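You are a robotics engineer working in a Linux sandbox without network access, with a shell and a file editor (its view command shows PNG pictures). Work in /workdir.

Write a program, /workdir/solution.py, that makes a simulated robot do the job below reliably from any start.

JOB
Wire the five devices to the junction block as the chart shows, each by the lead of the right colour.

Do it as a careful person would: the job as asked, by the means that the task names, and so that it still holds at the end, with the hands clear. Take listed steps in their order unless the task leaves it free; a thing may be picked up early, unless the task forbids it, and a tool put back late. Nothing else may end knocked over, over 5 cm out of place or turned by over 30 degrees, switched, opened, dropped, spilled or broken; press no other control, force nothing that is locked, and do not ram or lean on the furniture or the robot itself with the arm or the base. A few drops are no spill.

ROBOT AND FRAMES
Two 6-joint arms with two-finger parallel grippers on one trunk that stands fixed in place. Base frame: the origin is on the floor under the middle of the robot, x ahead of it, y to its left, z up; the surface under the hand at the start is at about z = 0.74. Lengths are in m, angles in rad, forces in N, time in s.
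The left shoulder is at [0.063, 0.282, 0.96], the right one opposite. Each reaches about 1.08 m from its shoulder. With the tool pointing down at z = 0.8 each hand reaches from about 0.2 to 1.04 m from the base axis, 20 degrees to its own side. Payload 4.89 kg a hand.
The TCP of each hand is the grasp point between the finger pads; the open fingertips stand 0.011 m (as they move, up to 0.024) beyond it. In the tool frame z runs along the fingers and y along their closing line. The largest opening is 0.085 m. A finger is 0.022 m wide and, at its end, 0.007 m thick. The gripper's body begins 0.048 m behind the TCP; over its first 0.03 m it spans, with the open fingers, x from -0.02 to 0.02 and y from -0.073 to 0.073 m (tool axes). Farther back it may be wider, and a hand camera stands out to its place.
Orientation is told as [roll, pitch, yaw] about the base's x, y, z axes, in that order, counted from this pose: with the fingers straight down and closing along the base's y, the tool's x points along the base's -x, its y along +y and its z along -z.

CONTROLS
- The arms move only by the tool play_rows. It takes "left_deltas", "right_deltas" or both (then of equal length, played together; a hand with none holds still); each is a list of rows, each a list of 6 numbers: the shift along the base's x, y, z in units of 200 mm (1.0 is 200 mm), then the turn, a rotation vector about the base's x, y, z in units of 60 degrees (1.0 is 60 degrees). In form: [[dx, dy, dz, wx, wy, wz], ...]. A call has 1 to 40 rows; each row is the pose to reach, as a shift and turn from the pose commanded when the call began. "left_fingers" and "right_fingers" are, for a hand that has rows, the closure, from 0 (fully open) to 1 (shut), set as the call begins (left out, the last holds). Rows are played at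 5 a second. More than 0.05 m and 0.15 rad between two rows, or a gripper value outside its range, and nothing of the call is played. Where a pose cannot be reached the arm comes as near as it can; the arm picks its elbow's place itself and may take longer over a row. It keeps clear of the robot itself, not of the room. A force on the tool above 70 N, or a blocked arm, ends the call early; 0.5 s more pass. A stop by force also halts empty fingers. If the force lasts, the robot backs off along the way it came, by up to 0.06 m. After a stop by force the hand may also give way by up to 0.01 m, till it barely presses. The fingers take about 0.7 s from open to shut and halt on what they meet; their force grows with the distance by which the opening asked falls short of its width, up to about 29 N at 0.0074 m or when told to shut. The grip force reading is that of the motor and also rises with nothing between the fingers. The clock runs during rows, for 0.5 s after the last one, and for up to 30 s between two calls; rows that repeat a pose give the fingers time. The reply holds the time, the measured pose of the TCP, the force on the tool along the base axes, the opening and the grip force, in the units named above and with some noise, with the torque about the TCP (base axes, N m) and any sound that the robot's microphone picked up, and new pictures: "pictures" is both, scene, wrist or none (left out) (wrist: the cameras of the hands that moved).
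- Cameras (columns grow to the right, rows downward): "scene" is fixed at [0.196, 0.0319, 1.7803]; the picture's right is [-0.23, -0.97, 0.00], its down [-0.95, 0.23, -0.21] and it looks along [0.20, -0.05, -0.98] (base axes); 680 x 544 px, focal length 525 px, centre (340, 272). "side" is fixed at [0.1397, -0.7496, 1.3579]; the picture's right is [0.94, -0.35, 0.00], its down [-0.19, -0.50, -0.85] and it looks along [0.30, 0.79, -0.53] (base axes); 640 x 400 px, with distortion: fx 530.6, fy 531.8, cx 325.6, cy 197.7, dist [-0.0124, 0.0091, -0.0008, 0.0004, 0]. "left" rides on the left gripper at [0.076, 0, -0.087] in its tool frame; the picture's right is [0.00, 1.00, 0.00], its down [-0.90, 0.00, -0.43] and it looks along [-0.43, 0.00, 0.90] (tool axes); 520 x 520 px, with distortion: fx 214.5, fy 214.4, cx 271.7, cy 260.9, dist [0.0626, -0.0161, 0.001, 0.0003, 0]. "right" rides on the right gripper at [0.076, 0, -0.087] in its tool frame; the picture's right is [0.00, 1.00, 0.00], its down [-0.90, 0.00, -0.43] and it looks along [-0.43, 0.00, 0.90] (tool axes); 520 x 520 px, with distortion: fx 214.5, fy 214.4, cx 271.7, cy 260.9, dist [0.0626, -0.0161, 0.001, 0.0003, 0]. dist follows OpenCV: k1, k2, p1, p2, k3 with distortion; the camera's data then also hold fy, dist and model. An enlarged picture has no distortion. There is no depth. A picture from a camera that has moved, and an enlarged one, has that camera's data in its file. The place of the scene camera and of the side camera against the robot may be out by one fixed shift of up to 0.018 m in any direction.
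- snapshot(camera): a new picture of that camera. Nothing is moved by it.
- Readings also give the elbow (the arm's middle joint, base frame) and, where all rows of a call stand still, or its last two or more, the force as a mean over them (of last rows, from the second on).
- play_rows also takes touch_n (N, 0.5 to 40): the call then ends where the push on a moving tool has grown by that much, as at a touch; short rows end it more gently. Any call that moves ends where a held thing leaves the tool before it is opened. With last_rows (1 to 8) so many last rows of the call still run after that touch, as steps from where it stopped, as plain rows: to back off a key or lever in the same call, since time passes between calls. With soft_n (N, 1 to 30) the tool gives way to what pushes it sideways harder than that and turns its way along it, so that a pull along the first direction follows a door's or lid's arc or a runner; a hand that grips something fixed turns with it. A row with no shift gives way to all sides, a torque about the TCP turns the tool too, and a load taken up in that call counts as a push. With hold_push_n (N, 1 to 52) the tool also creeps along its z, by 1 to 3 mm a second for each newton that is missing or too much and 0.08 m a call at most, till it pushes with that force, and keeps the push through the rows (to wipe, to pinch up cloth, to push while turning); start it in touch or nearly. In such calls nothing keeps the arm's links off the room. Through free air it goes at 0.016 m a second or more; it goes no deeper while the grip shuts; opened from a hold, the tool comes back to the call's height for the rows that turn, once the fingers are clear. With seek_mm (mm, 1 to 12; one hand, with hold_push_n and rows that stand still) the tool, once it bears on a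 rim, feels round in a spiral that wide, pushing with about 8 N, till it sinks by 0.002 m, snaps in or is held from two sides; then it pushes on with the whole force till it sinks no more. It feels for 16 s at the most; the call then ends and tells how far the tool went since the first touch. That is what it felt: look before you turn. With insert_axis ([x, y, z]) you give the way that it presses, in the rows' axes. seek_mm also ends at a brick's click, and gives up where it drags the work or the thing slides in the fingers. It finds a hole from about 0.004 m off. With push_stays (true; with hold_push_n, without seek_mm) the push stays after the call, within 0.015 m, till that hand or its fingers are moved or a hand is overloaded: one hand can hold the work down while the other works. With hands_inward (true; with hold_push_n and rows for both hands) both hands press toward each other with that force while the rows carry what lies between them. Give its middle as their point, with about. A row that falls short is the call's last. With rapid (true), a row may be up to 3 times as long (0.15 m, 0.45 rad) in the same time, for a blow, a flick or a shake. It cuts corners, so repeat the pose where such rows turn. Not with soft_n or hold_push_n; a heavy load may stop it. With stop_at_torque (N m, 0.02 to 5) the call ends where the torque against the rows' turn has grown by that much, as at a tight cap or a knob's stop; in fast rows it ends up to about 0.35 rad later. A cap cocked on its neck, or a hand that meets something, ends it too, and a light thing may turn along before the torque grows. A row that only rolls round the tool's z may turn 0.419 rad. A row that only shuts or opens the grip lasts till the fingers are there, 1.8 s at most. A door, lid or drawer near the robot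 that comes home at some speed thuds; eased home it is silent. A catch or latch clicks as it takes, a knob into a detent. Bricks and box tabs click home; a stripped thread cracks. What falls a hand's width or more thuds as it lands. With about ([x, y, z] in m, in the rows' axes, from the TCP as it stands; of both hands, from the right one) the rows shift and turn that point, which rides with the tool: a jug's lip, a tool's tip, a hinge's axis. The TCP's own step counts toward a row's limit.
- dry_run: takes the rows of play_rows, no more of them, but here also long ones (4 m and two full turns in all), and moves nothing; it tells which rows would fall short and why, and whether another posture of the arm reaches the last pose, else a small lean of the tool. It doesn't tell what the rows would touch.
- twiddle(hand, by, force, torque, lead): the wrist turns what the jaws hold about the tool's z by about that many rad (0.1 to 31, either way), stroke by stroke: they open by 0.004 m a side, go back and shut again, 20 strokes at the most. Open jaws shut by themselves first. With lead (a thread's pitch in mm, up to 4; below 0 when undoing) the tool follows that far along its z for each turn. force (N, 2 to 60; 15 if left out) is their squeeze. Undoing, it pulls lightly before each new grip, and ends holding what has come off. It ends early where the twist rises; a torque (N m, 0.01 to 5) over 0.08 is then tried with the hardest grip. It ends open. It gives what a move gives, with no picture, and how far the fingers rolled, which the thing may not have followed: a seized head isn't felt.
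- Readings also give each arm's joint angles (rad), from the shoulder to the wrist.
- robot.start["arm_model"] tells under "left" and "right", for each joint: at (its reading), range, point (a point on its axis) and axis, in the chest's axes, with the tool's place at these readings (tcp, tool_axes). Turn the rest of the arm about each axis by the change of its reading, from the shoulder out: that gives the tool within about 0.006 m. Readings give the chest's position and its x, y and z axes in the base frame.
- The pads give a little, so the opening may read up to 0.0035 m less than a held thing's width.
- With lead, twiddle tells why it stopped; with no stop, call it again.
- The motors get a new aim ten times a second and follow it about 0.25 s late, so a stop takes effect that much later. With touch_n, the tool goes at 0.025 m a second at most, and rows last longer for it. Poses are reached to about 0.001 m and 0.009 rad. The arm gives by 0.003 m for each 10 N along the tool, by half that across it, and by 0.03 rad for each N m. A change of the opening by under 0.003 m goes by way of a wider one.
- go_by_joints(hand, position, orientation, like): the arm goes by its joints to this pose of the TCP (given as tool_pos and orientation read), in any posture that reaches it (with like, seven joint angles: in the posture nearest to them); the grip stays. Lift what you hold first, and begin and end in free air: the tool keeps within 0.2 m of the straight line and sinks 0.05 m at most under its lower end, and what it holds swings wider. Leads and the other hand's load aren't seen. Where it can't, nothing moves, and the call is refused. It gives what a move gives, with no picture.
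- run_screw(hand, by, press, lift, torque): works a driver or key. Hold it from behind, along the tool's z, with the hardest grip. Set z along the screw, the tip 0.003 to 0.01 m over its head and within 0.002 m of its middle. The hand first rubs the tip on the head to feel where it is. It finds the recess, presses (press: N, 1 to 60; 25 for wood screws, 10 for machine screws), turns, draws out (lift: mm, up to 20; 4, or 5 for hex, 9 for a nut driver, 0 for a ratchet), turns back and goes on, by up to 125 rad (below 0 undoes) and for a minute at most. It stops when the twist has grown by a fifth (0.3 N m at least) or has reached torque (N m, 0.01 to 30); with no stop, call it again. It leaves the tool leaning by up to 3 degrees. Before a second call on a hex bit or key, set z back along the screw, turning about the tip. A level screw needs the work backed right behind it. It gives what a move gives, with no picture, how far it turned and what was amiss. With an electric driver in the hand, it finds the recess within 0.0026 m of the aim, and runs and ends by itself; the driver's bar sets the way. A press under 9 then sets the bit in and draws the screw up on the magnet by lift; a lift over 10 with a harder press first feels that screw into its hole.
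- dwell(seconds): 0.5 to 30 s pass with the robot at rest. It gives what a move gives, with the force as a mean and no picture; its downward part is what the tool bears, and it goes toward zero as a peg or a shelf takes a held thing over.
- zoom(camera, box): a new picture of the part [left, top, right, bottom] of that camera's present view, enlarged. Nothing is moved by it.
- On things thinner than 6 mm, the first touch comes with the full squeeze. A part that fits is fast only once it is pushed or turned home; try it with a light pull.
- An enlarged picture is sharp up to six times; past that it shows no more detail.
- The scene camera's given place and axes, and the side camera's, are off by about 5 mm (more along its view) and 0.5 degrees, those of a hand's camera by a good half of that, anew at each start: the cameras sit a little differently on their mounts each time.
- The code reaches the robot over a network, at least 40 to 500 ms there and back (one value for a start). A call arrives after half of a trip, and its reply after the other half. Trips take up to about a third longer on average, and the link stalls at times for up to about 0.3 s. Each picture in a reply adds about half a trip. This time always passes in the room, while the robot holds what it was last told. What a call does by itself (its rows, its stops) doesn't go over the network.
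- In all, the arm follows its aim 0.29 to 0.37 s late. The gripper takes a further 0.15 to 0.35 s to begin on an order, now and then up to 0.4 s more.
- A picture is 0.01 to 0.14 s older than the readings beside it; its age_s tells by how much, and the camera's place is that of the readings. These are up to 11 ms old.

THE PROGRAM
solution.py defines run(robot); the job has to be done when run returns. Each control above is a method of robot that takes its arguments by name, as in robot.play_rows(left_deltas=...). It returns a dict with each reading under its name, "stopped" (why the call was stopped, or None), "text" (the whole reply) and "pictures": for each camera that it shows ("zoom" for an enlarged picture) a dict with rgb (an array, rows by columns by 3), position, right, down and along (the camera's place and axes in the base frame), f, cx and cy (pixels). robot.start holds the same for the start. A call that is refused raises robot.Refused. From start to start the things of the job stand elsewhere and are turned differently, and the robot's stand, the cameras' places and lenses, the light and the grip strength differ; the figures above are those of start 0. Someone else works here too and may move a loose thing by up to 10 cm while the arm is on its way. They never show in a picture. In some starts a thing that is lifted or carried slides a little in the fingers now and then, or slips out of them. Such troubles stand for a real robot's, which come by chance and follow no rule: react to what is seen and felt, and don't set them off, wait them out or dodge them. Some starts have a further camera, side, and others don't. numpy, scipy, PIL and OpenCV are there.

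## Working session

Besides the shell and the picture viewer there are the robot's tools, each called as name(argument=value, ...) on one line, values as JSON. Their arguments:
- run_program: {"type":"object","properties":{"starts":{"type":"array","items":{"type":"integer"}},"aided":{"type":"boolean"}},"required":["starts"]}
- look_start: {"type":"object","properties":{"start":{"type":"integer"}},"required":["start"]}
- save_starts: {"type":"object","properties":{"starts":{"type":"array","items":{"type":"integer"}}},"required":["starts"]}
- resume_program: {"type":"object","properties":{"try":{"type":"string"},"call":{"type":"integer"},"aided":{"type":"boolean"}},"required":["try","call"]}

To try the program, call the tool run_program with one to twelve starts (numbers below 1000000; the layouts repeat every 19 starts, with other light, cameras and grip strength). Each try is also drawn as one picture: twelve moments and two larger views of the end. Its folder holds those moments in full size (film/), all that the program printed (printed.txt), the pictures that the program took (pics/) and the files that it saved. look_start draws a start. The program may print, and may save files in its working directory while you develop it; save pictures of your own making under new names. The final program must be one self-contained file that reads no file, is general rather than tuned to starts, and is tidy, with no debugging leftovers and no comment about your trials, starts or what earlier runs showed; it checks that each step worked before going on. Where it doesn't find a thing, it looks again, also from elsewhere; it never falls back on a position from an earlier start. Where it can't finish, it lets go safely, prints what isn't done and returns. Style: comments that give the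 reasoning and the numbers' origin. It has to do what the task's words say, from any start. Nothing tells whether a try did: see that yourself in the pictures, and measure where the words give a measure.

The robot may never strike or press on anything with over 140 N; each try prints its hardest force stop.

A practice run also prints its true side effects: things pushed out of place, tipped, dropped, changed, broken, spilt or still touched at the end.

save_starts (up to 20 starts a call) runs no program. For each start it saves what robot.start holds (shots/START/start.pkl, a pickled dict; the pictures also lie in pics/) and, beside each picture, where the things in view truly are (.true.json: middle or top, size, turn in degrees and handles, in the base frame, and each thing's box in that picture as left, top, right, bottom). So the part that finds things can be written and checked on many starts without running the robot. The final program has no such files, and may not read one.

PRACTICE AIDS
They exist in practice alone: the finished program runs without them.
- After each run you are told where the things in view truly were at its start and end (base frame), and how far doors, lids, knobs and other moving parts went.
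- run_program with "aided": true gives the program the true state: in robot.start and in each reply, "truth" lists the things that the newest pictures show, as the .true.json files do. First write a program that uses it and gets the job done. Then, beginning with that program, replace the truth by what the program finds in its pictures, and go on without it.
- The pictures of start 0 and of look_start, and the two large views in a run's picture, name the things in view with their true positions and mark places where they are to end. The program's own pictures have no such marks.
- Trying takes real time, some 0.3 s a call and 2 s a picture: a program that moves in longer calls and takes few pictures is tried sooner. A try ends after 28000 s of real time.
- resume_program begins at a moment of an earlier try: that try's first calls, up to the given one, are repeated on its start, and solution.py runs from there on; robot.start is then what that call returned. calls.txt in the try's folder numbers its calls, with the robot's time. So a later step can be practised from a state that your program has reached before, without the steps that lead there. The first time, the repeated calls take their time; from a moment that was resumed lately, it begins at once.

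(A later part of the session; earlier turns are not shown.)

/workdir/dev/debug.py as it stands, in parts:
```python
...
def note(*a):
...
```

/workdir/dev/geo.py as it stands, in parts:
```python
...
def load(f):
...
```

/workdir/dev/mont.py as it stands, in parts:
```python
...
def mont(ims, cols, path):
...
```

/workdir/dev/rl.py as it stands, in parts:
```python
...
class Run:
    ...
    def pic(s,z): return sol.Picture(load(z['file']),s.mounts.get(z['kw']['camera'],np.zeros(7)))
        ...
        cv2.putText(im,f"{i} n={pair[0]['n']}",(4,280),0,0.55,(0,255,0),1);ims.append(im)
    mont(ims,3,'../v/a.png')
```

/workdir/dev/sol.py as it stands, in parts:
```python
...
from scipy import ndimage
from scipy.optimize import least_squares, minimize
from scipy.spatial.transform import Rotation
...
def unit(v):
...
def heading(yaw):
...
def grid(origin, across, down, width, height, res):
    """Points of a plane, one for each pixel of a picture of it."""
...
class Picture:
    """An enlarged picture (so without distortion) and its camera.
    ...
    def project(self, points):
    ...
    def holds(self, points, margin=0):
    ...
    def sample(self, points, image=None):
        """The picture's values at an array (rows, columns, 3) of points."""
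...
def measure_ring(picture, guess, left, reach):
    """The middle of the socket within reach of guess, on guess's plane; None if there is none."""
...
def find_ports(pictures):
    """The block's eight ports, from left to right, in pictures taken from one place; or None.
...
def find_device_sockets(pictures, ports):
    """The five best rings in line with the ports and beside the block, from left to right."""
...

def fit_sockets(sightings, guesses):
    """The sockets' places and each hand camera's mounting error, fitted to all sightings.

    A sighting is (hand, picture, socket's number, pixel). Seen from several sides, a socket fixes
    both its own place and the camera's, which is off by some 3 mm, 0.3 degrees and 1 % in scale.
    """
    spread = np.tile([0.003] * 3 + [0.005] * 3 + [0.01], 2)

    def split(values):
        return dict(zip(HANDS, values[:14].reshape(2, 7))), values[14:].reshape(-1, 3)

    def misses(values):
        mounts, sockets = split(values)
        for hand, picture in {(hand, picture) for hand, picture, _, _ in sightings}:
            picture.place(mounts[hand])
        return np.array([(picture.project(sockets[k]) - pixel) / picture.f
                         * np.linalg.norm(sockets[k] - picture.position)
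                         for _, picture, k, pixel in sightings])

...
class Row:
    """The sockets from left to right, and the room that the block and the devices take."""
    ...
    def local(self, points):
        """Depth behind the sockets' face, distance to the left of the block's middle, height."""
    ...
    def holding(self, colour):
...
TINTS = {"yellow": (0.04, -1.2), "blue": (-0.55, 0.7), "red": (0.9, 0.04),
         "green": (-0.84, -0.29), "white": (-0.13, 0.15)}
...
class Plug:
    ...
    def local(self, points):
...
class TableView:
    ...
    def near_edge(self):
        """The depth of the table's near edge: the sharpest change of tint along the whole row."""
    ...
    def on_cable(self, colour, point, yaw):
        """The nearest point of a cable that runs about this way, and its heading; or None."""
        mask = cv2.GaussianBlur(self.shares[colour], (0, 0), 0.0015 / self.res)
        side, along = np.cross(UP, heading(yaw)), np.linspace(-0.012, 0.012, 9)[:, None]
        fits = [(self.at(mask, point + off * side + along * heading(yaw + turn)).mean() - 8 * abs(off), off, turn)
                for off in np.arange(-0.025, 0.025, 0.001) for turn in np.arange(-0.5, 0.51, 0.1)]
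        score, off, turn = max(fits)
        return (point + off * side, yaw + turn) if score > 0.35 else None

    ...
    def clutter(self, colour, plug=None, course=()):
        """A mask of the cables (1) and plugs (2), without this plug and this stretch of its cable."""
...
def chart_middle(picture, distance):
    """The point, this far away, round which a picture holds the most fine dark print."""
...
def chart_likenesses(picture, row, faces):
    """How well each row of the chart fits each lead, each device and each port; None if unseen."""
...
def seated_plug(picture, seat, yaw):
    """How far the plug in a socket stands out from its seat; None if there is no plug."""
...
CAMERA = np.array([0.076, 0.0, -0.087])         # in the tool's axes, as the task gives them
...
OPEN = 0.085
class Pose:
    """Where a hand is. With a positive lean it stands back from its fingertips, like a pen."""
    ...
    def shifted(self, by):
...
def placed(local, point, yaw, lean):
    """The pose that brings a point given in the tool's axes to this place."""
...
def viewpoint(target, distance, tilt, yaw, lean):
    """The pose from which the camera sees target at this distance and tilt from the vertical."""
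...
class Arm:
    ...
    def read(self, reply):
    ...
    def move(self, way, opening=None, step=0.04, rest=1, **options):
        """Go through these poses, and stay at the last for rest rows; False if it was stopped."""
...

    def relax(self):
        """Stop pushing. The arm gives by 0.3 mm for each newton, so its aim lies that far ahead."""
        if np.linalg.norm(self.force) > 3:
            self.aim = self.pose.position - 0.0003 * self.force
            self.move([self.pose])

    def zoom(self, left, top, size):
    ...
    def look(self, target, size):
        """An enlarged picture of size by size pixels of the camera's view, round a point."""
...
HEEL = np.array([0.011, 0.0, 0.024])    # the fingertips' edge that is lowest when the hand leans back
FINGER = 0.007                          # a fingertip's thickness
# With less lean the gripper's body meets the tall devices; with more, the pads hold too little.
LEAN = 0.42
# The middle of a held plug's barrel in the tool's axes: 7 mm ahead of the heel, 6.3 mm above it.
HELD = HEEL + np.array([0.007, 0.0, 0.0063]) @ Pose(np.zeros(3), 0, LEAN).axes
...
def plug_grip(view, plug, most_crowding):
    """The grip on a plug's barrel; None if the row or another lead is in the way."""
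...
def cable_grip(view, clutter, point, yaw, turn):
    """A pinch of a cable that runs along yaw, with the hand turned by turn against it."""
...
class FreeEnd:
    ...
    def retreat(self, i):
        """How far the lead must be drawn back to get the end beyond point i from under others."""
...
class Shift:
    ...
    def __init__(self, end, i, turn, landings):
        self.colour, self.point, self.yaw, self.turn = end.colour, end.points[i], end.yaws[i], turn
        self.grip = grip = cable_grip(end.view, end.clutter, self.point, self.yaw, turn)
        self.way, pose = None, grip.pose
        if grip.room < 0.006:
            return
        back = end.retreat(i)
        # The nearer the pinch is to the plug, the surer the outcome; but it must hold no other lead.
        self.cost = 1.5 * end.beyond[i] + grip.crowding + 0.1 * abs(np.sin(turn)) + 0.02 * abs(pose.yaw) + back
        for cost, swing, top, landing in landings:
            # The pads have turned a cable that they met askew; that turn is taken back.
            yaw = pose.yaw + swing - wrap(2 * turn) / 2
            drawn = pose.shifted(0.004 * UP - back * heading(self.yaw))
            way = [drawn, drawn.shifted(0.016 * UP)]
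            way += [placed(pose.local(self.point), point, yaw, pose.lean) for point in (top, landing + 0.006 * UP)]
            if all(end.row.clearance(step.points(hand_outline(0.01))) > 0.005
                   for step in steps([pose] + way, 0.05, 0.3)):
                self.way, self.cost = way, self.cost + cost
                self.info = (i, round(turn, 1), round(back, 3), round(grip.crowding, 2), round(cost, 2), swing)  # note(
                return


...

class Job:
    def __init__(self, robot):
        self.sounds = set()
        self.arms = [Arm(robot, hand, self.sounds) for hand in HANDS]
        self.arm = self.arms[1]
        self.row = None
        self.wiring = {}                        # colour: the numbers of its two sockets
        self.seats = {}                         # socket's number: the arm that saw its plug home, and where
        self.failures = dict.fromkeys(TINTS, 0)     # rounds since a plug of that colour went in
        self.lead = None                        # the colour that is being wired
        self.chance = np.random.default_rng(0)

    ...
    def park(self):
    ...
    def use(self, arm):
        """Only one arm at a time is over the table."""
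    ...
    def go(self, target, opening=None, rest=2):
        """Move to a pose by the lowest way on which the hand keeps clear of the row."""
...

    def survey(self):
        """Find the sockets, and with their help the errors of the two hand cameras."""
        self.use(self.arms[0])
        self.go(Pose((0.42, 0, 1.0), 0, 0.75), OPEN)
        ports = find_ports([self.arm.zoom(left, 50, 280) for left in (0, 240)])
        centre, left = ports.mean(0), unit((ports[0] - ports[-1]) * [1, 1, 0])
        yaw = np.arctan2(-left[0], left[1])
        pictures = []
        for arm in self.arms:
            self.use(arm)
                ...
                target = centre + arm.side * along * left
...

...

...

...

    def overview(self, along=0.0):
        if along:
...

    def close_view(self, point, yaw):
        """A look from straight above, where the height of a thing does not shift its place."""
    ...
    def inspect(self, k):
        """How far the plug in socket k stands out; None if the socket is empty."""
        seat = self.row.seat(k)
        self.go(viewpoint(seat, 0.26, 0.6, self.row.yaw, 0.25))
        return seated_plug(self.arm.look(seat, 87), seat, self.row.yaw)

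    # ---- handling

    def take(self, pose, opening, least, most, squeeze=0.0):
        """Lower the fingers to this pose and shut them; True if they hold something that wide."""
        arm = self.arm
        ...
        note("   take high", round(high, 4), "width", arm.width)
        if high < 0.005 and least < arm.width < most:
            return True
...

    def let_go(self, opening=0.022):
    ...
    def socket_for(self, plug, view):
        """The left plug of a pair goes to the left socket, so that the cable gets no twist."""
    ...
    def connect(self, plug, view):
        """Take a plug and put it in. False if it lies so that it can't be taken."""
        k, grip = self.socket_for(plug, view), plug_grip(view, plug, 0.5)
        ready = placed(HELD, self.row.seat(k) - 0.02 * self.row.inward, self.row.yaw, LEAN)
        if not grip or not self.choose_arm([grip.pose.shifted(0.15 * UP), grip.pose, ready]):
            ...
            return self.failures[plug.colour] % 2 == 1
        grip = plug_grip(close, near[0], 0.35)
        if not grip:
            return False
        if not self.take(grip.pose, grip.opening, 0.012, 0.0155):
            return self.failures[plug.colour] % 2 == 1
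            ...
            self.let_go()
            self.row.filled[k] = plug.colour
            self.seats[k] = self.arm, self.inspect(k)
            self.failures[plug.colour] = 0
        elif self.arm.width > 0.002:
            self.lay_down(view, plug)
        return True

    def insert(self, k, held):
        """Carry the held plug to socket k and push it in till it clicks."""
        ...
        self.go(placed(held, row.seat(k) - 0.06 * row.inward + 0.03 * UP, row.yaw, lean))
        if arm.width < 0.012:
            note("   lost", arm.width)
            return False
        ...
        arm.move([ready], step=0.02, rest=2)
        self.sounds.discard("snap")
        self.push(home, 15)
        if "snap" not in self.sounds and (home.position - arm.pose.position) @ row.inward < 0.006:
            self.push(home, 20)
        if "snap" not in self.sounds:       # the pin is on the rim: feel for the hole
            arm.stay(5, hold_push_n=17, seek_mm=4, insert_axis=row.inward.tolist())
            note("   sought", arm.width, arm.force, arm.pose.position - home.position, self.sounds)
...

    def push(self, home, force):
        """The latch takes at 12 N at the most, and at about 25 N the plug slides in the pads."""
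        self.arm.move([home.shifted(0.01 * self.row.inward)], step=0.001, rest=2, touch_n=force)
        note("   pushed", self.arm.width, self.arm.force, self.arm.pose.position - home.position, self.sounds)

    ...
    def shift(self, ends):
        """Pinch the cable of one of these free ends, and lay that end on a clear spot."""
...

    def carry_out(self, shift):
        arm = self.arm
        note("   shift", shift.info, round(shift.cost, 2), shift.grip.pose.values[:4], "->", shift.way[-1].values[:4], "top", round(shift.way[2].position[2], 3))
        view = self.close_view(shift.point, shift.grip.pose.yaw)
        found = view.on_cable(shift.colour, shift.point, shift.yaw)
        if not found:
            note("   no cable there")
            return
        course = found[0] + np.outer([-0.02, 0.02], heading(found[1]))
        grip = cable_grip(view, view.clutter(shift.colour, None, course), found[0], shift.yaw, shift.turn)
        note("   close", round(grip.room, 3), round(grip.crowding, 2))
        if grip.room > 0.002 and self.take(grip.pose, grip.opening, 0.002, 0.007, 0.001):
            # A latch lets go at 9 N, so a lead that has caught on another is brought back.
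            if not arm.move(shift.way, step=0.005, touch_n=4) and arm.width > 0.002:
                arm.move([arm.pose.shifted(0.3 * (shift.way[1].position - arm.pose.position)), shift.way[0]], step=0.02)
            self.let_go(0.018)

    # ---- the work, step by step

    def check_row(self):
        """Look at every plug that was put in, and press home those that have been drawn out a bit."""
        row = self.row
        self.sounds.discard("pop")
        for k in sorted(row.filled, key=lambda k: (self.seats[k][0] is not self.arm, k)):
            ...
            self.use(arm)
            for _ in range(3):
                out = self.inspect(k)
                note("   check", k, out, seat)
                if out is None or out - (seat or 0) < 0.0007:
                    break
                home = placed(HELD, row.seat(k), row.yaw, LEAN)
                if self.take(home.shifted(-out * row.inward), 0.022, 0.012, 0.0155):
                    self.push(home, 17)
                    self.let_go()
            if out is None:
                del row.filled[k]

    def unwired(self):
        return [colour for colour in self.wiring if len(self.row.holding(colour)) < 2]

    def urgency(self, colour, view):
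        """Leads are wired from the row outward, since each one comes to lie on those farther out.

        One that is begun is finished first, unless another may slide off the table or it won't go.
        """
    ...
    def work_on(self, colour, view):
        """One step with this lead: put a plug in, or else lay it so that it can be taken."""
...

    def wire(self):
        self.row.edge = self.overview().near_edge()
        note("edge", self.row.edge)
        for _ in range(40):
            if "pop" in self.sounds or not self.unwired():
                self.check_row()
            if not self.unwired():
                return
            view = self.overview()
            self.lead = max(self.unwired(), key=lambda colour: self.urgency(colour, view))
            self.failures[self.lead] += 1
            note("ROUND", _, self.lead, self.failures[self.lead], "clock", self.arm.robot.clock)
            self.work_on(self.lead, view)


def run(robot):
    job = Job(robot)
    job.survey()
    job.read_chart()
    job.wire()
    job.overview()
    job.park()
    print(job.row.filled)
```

View /workdir/v/a.png

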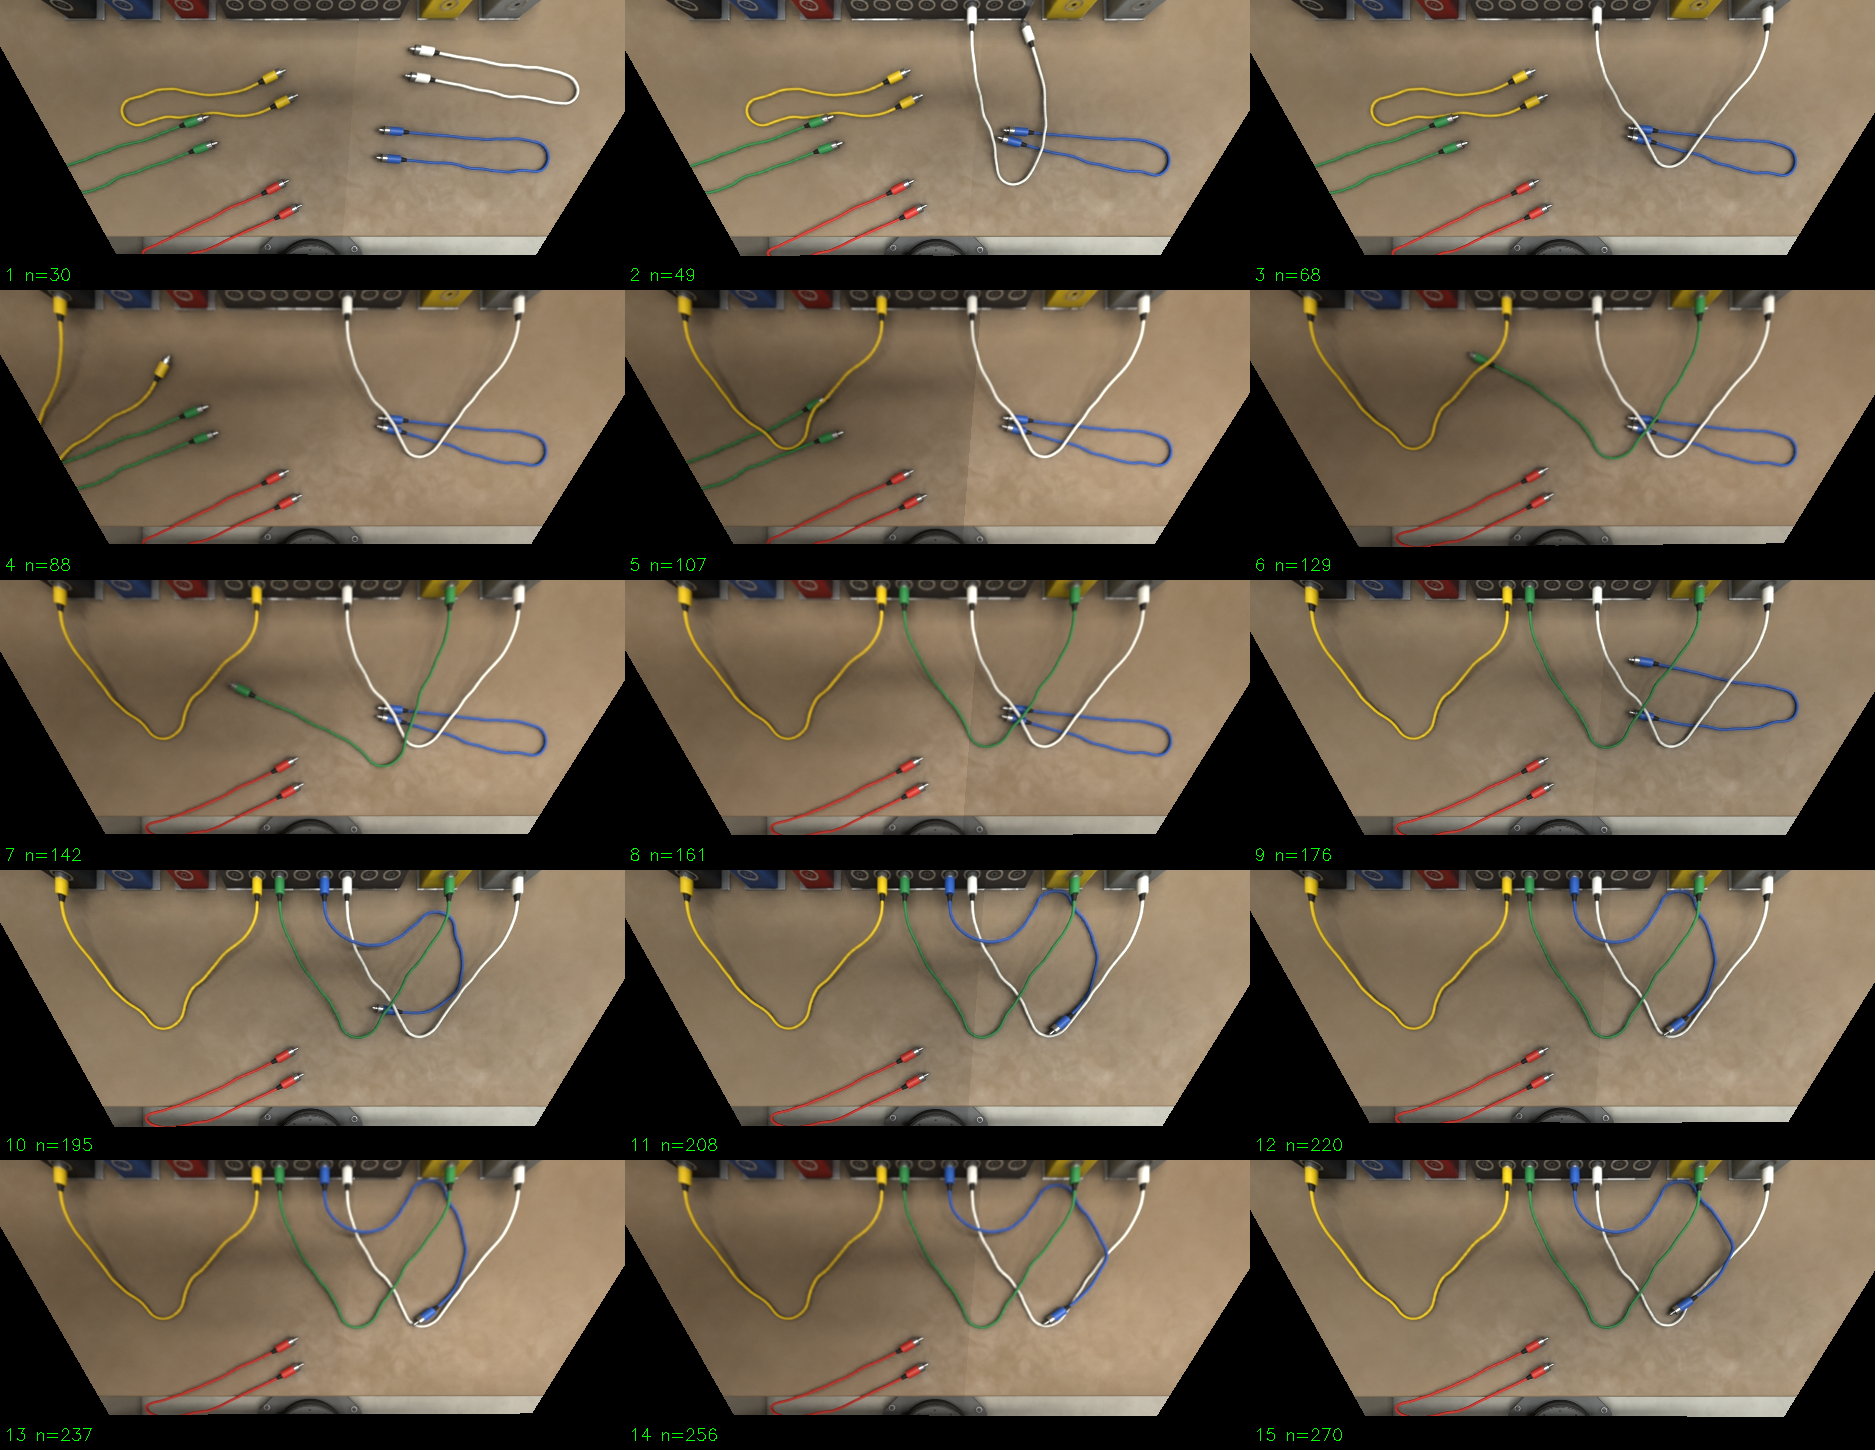

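```bash
cd /workdir/dev; python - <<'E'
from rl import *
R=Run('014_start6')
for n,nm,kw,r in R.log[198:270]:
    if nm=='play_rows' and r['right_tool_pos'][2]<0.9: print(n,r.get('right_tool_pos'),r['right_orientation'][2],r.get('right_wrist_force'),r.get('right_grip_width'),len(kw.get('right_deltas',[])),kw.get('touch_n'), str(r.get('stopped'))[:30], r['clock'])
    if nm=='zoom' : print(n,'  ',[ (t['centre'],t['yaw']) for t in r.get('truth',[]) if t['name']=='blue plug'])
E
```

```text
199    [([0.466, -0.127, 0.747], 3.0), ([0.645, -0.026, 0.78], 83.0)]
200 [0.4605, -0.1731, 0.8161] 1.557 [0.5, 0.3, 0.3] 0.0152 7 None None 478.7
201 [0.4611, -0.1739, 0.7892] 1.557 [0.1, -0.9, -0.6] 0.0152 2 None None 480.1
202 [0.4594, -0.176, 0.7663] 1.55 [-0.2, 0.0, 0.4] 0.0152 14 4 None 483.8
203 [0.4595, -0.1759, 0.7664] 1.55 [-0.6, 0.6, -0.3] 0.0038 6 None None 486.3
204 [0.4933, -0.245, 0.7725] 1.55 [0.1, 0.9, -0.1] 0.0038 30 4 None 493.2
205 [0.4933, -0.245, 0.7725] 1.558 [0.2, -0.1, -0.9] 0.0186 6 None None 495.8
206 [0.4928, -0.2523, 0.8309] 1.558 [-0.3, -0.5, -1.2] 0.0186 4 None None 497.5
208    [([0.443, -0.204, 0.747], 60.0), ([0.645, -0.026, 0.78], 86.0)]
209    [([0.443, -0.204, 0.747], 60.0), ([0.645, -0.026, 0.78], 86.0)]
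212    [([0.443, -0.204, 0.747], 60.0), ([0.645, -0.026, 0.78], 86.0)]
213 [0.5322, -0.2626, 0.8161] -0.185 [0.6, -0.1, -0.3] 0.0118 7 None None 513.7
214 [0.533, -0.2609, 0.7883] -0.185 [-0.4, -0.7, -0.4] 0.0118 2 None None 515.0
215 [0.5324, -0.2625, 0.7694] -0.185 [0.9, -0.2, 1.5] 0.0118 14 4 stopped in row 14 (right hand) 518.5
216 [0.5323, -0.2625, 0.7694] -0.185 [0.3, 0.5, 0.2] 0.0 6 None None 521.0
217 [0.5324, -0.2626, 0.7695] -0.185 [-0.4, -0.5, 2.2] 0.0119 6 None None 523.5
218 [0.526, -0.2613, 0.828] -0.185 [-0.2, 0.1, -0.3] 0.0119 4 None None 525.2
220    [([0.44, -0.188, 0.747], -145.0), ([0.645, -0.026, 0.78], 88.0)]
221    [([0.44, -0.188, 0.747], -145.0), ([0.645, -0.026, 0.78], 88.0)]
224    [([0.44, -0.188, 0.747], -145.0), ([0.645, -0.026, 0.78], 88.0)]
229    [([0.44, -0.188, 0.747], -145.0), ([0.645, -0.026, 0.78], 88.0)]
237    [([0.44, -0.188, 0.747], -145.0), ([0.645, -0.026, 0.78], 88.0)]
238    [([0.44, -0.188, 0.747], -145.0), ([0.645, -0.026, 0.78], 88.0)]
242    [([0.44, -0.188, 0.747], -145.0), ([0.645, -0.026, 0.78], 88.0)]
247    [([0.44, -0.188, 0.747], -145.0), ([0.645, -0.026, 0.78], 88.0)]
256    [([0.441, -0.197, 0.749], -31.0), ([0.645, -0.026, 0.78], 88.0)]
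257    [([0.441, -0.197, 0.749], -31.0), ([0.645, -0.026, 0.78], 88.0)]
261    [([0.441, -0.197, 0.749], -31.0), ([0.645, -0.026, 0.78], 88.0)]
262 [0.4727, -0.2369, 0.8168] -0.232 [0.1, 0.1, 0.6] 0.0315 7 None None 642.9
263 [0.4731, -0.2368, 0.7884] -0.232 [-0.4, -0.9, 0.3] 0.0315 2 None None 644.2
264 [0.4718, -0.236, 0.7672] -0.223 [0.1, 0.2, 0.1] 0.0315 14 4 None 647.9
265 [0.4719, -0.236, 0.7673] -0.223 [-0.2, -0.2, -0.7] 0.0025 6 None None 650.6
266 [0.489, -0.2458, 0.7708] -1.583 [-1.0, 0.0, -0.7] 0.0025 24 4 None 656.3
267 [0.4889, -0.2457, 0.7709] -1.581 [-0.2, -0.7, -0.1] 0.018 6 None None 658.9
268 [0.4888, -0.2384, 0.831] -1.583 [0.7, -0.2, 0.4] 0.018 3 None None 660.4
270    [([0.456, -0.199, 0.75], -42.0), ([0.645, -0.026, 0.78], 88.0)]
```

```bash
cd /workdir/dev; python - <<'E'
from rl import *
R=Run('014_start6')
for n,nm,kw,r in R.log[226:256]:
    if nm=='play_rows' and r['left_tool_pos'][2]<0.9: print(n,r.get('left_tool_pos'),r['left_orientation'][2],r.get('left_wrist_force'),r.get('left_grip_width'),len(kw.get('left_deltas',[])),kw.get('touch_n'), str(r.get('stopped'))[:30], r['clock'])
ims=[]
for z in R.z:
    if z['n'] in (212,229,247):
        p=R.pic(z);c=np.array([0.53,-0.255,0.742])
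        pts=sol.grid(c+[0.1,0.1,0],(0,-1,0),(-1,0,0),500,500,0.0004)
        im=np.zeros((500,500,3),np.uint8);h=p.holds(pts,1);im[h]=np.clip(p.sample(pts)[h]*1.3,0,255)
        cv2.putText(im,f"n={z['n']} cam {p.position.round(3)}",(4,20),0,0.5,(0,255,0),1)
        cv2.line(im,(250,240),(250,260),(0,255,255));cv2.line(im,(240,250),(260,250),(0,255,255))
        ims.append(im)
mont(ims,3,'../v/a.png')
E
```

```text
230 [0.5402, -0.2554, 0.8153] -0.185 [-0.2, -0.2, 0.2] 0.0158 7 None None 555.3
231 [0.5411, -0.2549, 0.7857] -0.185 [-0.4, 0.2, -0.5] 0.0158 2 None None 556.6
232 [0.5408, -0.2548, 0.7676] -0.185 [0.3, 0.1, -0.3] 0.0158 13 4 None 560.2
233 [0.5408, -0.2548, 0.7676] -0.187 [0.8, -0.2, 0.5] 0.0019 6 None None 562.7
234 [0.5408, -0.2547, 0.7676] -0.187 [0.0, 0.2, 0.5] 0.016 6 None None 565.2
235 [0.5331, -0.254, 0.827] -0.187 [0.1, 0.4, -0.2] 0.016 4 None None 566.9
248 [0.5266, -0.2495, 0.8156] -0.277 [0.0, -0.3, -0.9] 0.0122 7 None None 602.0
249 [0.5253, -0.2496, 0.7878] -0.277 [-0.7, 0.0, -0.8] 0.0122 2 None None 603.3
250 [0.5264, -0.2491, 0.7665] -0.275 [0.0, 0.1, -0.9] 0.0122 13 4 None 606.9
251 [0.5263, -0.2493, 0.7667] -0.284 [0.4, -0.1, -0.3] 0.0033 6 None None 609.6
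252 [0.5144, -0.3006, 0.7717] -1.028 [-0.9, -0.8, 0.5] 0.0033 37 4 None 617.9
253 [0.5145, -0.3005, 0.7718] -1.028 [-0.6, 0.5, -0.1] 0.0179 6 None None 620.4
254 [0.5115, -0.2938, 0.8311] -1.028 [0.9, -0.3, 0.1] 0.0179 3 None None 621.9
```

View /workdir/v/a.png

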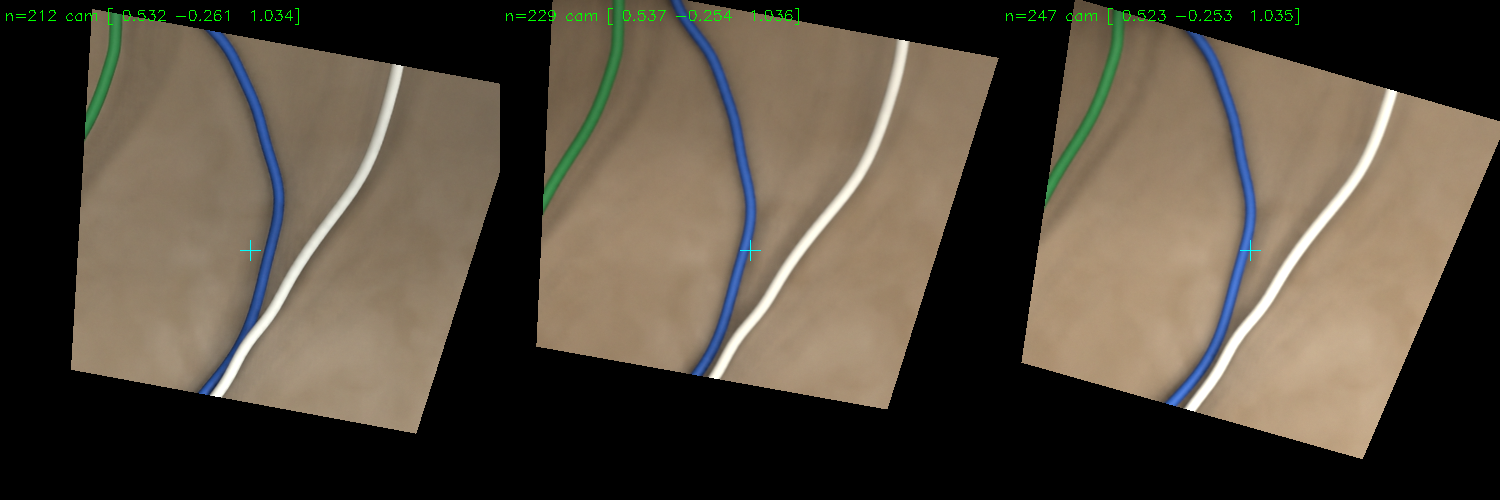

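```bash
cd /workdir/dev; cp -r src src_v2; python - <<'E'
def sub(path, old, new, count=1):
    s=open(path).read()
    assert old in s, (path, old)
    open(path,'w').write(s.replace(old,new,count))
J='src/50_job.py'
sub('src/10_head.py',"from scipy.optimize import least_squares, minimize","from scipy.optimize import least_squares, minimize")
sub('src/30_table.py',"np.arange(-0.025, 0.025, 0.001) for turn","np.arange(-0.045, 0.045, 0.001) for turn")
sub('src/45_grips.py',"        back = end.retreat(i)\n","        back = max(end.retreat(i), 0.005)   # a lead that hangs over the edge is taut\n")
sub('src/45_grips.py',"FINGER = 0.007                          # a fingertip's thickness\n","""FINGER = 0.007                          # a fingertip's thickness
# The openings that are read with a barrel and with a cable between the pads, which give a little.
ON_PLUG, ON_CABLE = (0.012, 0.0155), (0.0012, 0.007)
""")
s=open(J).read()
a,b=s.index("    def survey(self):"),s.index("    def overview(self")
s=s[:a]+'''    def find_block(self):
        for arm, x, y in zip(self.arms * 2, (0.42, 0.42, 0.48, 0.36), (0, 0, 0.1, -0.1)):
            self.use(arm)
            self.go(Pose((x, y, 1.0), 0, 0.75), OPEN)
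            ports = find_ports([arm.zoom(left, 50, 280) for left in (0, 240)])
            if ports is not None:
                return ports
        raise Stuck("the junction block is not to be seen")

    def survey(self):
        """Find the sockets, and with their help the errors of the two hand cameras."""
        ports = self.find_block()
        centre, left = ports.mean(0), unit((ports[0] - ports[-1]) * [1, 1, 0])
        yaw = np.arctan2(-left[0], left[1])
        for outer, turn in ((0.29, 0.52), (0.35, 0.3), (0.22, 0.65)):
            for arm in self.arms:
                self.use(arm)
                for along, way, lean in ((0.04, 1, 0.45), (0.0, -1, 0.85), (outer, 1, 0.85), (outer, -1, 0.45)):
                    target = centre + arm.side * along * left
                    self.go(viewpoint(target, 0.26, 0.3 + lean, yaw + arm.side * way * turn, lean))
                    self.faces[arm.look(target, 270)] = arm.hand
            ports = fit_sockets(self.faces, ports)[1]
            devices = find_device_sockets(self.faces, ports)
            first = int(((devices - centre) @ left > 0).sum())
            mounts, sockets, miss = fit_sockets(self.faces, np.insert(devices, first, ports, 0))
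            note("row", *sockets[[0, 4, -1]], round(miss, 5))
            if len(devices) == len(TINTS) and miss < 0.0005:    # a good fit misses by 0.2 mm
                for arm in self.arms:
                    arm.mount = mounts[arm.hand]
                self.row = Row(sockets, first)
                return
        raise Stuck("the five devices' sockets are not to be made out")

    def read_chart(self):
        """Look at the chart over the block, from other places too till each row is read beyond doubt."""
        row = self.row
        for arm, along in zip(self.arms[::-1] * 3, (0, 0, -0.1, 0.1, -0.2, 0.2)):
            self.use(arm)
            self.go(placed(CAMERA, row.point(-0.16, along, 0.34), row.yaw, 0.9), OPEN)
            wide = arm.zoom(50, 20, 420)
            for picture in (arm.look(chart_middle(wide, 0.36), 300), wide):
                tables = chart_likenesses(picture, row, self.faces)
                note("chart", tables and [(table.argmax(1), np.diff(np.sort(table))[:, -1].min().round(2)) for table in tables])
                # The right match leads the next by 0.2 or more, and no two rows name the same thing.
                if tables and all(np.diff(np.sort(table))[:, -1].min() > 0.08
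                                  and len(set(table.argmax(1))) == len(table) for table in tables):
                    for lead, device, port in zip(*(table.argmax(1) for table in tables)):
                        self.wiring[list(TINTS)[lead]] = sorted((row.devices[device], row.ports[port]))
                    return
        raise Stuck("the chart is not to be read")

'''+s[b:]
open(J,'w').write(s)
sub(J,"class Job:\n",'''class Stuck(Exception):
    """The job can't go on."""


class Job:
''')
sub(J,"        self.row = None\n","        self.row = None\n        self.faces = {}                         # pictures of the row's front: the hand that took each\n")
sub(J,'''        self.go(viewpoint(seat, 0.26, 0.6, self.row.yaw, 0.25))
        return seated_plug(self.arm.look(seat, 87), seat, self.row.yaw)
''','''        for turn in (0, 0.3, -0.3):             # a cable may be in the way
            self.go(viewpoint(seat, 0.26, 0.6, self.row.yaw + turn, 0.25))
            out = seated_plug(self.arm.look(seat, 87), seat, self.row.yaw)
            if out is not None:
                return out
        return None
''')
sub(J,'''    def take(self, pose, opening, least, most, squeeze=0.0):
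        """Lower the fingers to this pose and shut them; True if they hold something that wide."""''','''    def take(self, pose, opening, widths, squeeze=0.0):
        """Lower the fingers to this pose and shut them; True if they hold something that wide."""''')
sub(J,"least < arm.width < most","arm.holds(widths)")
sub(J,"grip.opening, 0.012, 0.0155)","grip.opening, ON_PLUG)")
sub(J,"0.022, 0.012, 0.0155)","0.022, ON_PLUG)")
sub('src/40_arm.py',"    def relax(self):",'''    def holds(self, widths):
        return widths[0] < self.width < widths[1]

    def relax(self):''')
sub(J,'''        k, grip = self.socket_for(plug, view), plug_grip(view, plug, 0.5)
''','''        # A cable next to the plug is mostly just pushed aside; that is risked once shifts have failed.
        crowding = min(0.35 + 0.2 * (self.failures[plug.colour] - 1), 0.85)
        k, grip = self.socket_for(plug, view), plug_grip(view, plug, crowding + 0.15)
''')
sub(J,"plug_grip(close, near[0], 0.35)","plug_grip(close, near[0], crowding)")
sub(J,'''            self.row.filled[k] = plug.colour
            self.seats[k] = self.arm, self.inspect(k)
            self.failures[plug.colour] = 0
        elif self.arm.width > 0.002:
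''','''            self.row.filled[k] = plug.colour
            self.seats[k] = self.arm, self.inspect(k)
            self.failures[plug.colour] = 0
            if self.seats[k][1] is None:
                del self.row.filled[k]
        elif self.arm.width > ON_CABLE[0]:
''')
sub(J,'''        if arm.width < 0.012:
            note("   lost", arm.width)''','''        if not arm.holds(ON_PLUG):
            note("   lost", arm.width)''')
sub(J,'''        self.sounds.discard("snap")
        self.push(home, 15)
        if "snap" not in self.sounds and (home''','''        self.sounds.discard("snap")
        self.push(home, 15)
        if "snap" not in self.sounds and (home''')
sub(J,'''        if "snap" not in self.sounds:       # the pin is on the rim: feel for the hole
''','''        if "snap" not in self.sounds and arm.holds(ON_PLUG):    # the pin is on the rim: feel for the hole
''')
sub(J,'''        self.arm.move([home.shifted(0.01 * self.row.inward)], step=0.001, rest=2, touch_n=force)
''','''        if self.arm.holds(ON_PLUG):
            self.arm.move([home.shifted(0.01 * self.row.inward)], step=0.001, rest=2, touch_n=force)
''')
s=open(J).read()
a,b=s.index("    def carry_out(self"),s.index("    # ---- the work, step by step")
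s=s[:a]+'''    def carry_out(self, shift):
        arm, point = self.arm, shift.point
        note("   shift", shift.info, round(shift.cost, 2), shift.grip.pose.values[:4], "->", shift.way[-1].values[:4], "top", round(shift.way[2].position[2], 3))
        for _ in range(2):                  # a cable that arches up is not where it seemed from aside
            view = self.close_view(point, shift.grip.pose.yaw)
            found = view.on_cable(shift.colour, point, shift.yaw)
            if not found:
                note("   no cable there")
                return
            point, off = found[0], np.linalg.norm(found[0] - point)
            if off < 0.012:
                break
        course = point + np.outer([-0.02, 0.02], heading(found[1]))
        grip = cable_grip(view, view.clutter(shift.colour, None, course), point, shift.yaw, shift.turn)
        note("   close", round(grip.room, 3), round(grip.crowding, 2), point - shift.point)
        if grip.room > 0.002 and self.take(grip.pose, grip.opening, ON_CABLE, 0.001):
            low, high = (pose.shifted(grip.pose.position - shift.grip.pose.position) for pose in shift.way[:2])
            # A latch lets go at 9 N, so a lead that has caught on another is brought back.
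            if not arm.move([low, high] + shift.way[2:], step=0.005, touch_n=4) and arm.holds(ON_CABLE):
                arm.move([arm.pose.shifted(0.3 * (high.position - arm.pose.position)), low], step=0.02)
            self.let_go(0.018)

'''+s[b:]
a=s.index("    def wire(self):")
s=s[:a]+'''    def wire(self):
        """Ten rounds would do if every plug lay free; the rest are for shifting leads and for slips."""
        self.row.edge = self.overview().near_edge()
        note("edge", self.row.edge)
        for _ in range(50):
            view = self.overview()
            self.lead = max(self.unwired(), key=lambda colour: self.urgency(colour, view))
            self.failures[self.lead] += 1
            note("ROUND", _, self.lead, self.failures[self.lead], "clock", self.arm.robot.clock)
            self.work_on(self.lead, view)
            if "pop" in self.sounds or not self.unwired():
                self.check_row()
            if not self.unwired():
                return
        self.check_row()

    def withdraw(self):
        """Set down whatever is still in the hand, and take the arm away."""
        arm = self.arm
        if self.row and arm.holds((ON_CABLE[0], ON_PLUG[1])):
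            depth, along, _ = self.row.local(arm.pose.position)
            arm.relax()
            arm.move([Pose(self.row.point(min(depth, -0.08), along, 0.03), arm.pose.yaw, arm.pose.lean)],
                     step=0.005, touch_n=4)
            self.let_go()
        self.park()

    def undone(self):
        if not self.wiring:
            return ["no lead is wired"]
        return ([f"the {colour} lead has {len(self.row.holding(colour))} of its 2 plugs in" for colour in self.unwired()]
                + [f"a {self.row.filled[k]} plug may not be quite home" for k in self.proud if k in self.row.filled])


def run(robot):
    job = Job(robot)
    try:
        job.survey()
        job.read_chart()
        job.wire()
    except (Stuck, robot.Refused) as trouble:
        print("Stopped:", trouble)
    finally:
        job.withdraw()
    print("Not done: " + "; ".join(job.undone()) if job.undone() else "All five devices are wired as the chart shows.")
'''
open(J,'w').write(s)
sub(J,'''            for _ in range(3):
                out = self.inspect(k)
                note("   check", k, out, seat)
                if out is None or out - (seat or 0) < 0.0007:
                    break
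                home = placed(HELD, row.seat(k), row.yaw, LEAN)
                if self.take(home.shifted(-out * row.inward), 0.022, ON_PLUG):
                    self.push(home, 17)
                    self.let_go()
            if out is None:
                del row.filled[k]
''','''            home = placed(HELD, row.seat(k), row.yaw, LEAN)
            self.proud.add(k)
            for presses_left in (3, 2, 1, 0):
                out = self.inspect(k)
                note("   check", k, out, seat)
                if out is None:
                    del row.filled[k]
                if out is None or out - seat < 0.0007:      # two looks at a plug differ by 0.5 mm at most
                    self.proud.discard(k)
                    break
                if presses_left and self.take(home.shifted(-out * row.inward), 0.022, ON_PLUG):
                    self.push(home, 17)
                    self.let_go()
''')
sub(J,"        self.failures = dict","        self.proud = set()                      # sockets whose plugs stood out at the last look\n        self.failures = dict")
# fit_sockets takes the pictures itself
R='src/20_row.py'
sub(R,'''def fit_sockets(sightings, guesses):
    """The sockets' places and each hand camera's mounting error, fitted to all sightings.

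    A sighting is (hand, picture, socket's number, pixel). Seen from several sides, a socket fixes
    both its own place and the camera's, which is off by some 3 mm, 0.3 degrees and 1 % in scale.
    """
''','''def fit_sockets(pictures, guesses):
    """Each hand camera's mounting error, the sockets' places, and how well that fits the pictures.

    pictures tells for each the hand that took it. Seen from several sides, a socket fixes both its
    own place and the camera's, which is off by some 3 mm, 0.3 degrees and 1 % in scale.
    """
    left = unit((guesses[0] - guesses[-1]) * [1, 1, 0])
    rings = [(picture, k, measure_ring(picture, guess, left, 0.012))
             for picture in pictures for k, guess in enumerate(guesses)]
    sightings = [(picture, k, picture.project(ring)) for picture, k, ring in rings if ring is not None]
''')
sub(R,"        for hand, picture in {(hand, picture) for hand, picture, _, _ in sightings}:\n","        for picture, hand in pictures.items():\n")
sub(R,"for _, picture, k, pixel in sightings])","for picture, k, pixel in sightings])")
E
cat >> debug.py <<'E'


_wire = Job.wire


def wire(self):
    if PROBE:
        for k in (0, 6, 11, 12):
            seat = self.row.seat(k)
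            self.go(viewpoint(seat, 0.26, 0.6, self.row.yaw, 0.25))
            note("empty", k, seated_plug(self.arm.look(seat, 87), seat, self.row.yaw))
    _wire(self)
    self.overview()


Job.wire = wire
PROBE = True
E
./build.sh debug; python -m pyflakes sol.py | grep -v "'note'"; python - <<'E'
from rl import *
import time
R=Run('013_start2')
ps=[sol.Picture(load(z['file'])) for z in R.z[:10]]
ports=sol.find_ports(ps[:2]);faces={p:z['kw']['camera'] for p,z in zip(ps[2:],R.z[2:10])}
t=time.time();ports=sol.fit_sockets(faces,ports)[1];d=sol.find_device_sockets(faces,ports)
m,s,miss=sol.fit_sockets(faces,np.insert(d,3,ports,0));print(np.abs(s-R.sockets).max(),miss,time.time()-t)
E
```

```text
3.2386501188502725e-05 0.00021593281862241847 15.117952108383179
python3.13: No module named pyflakes
```

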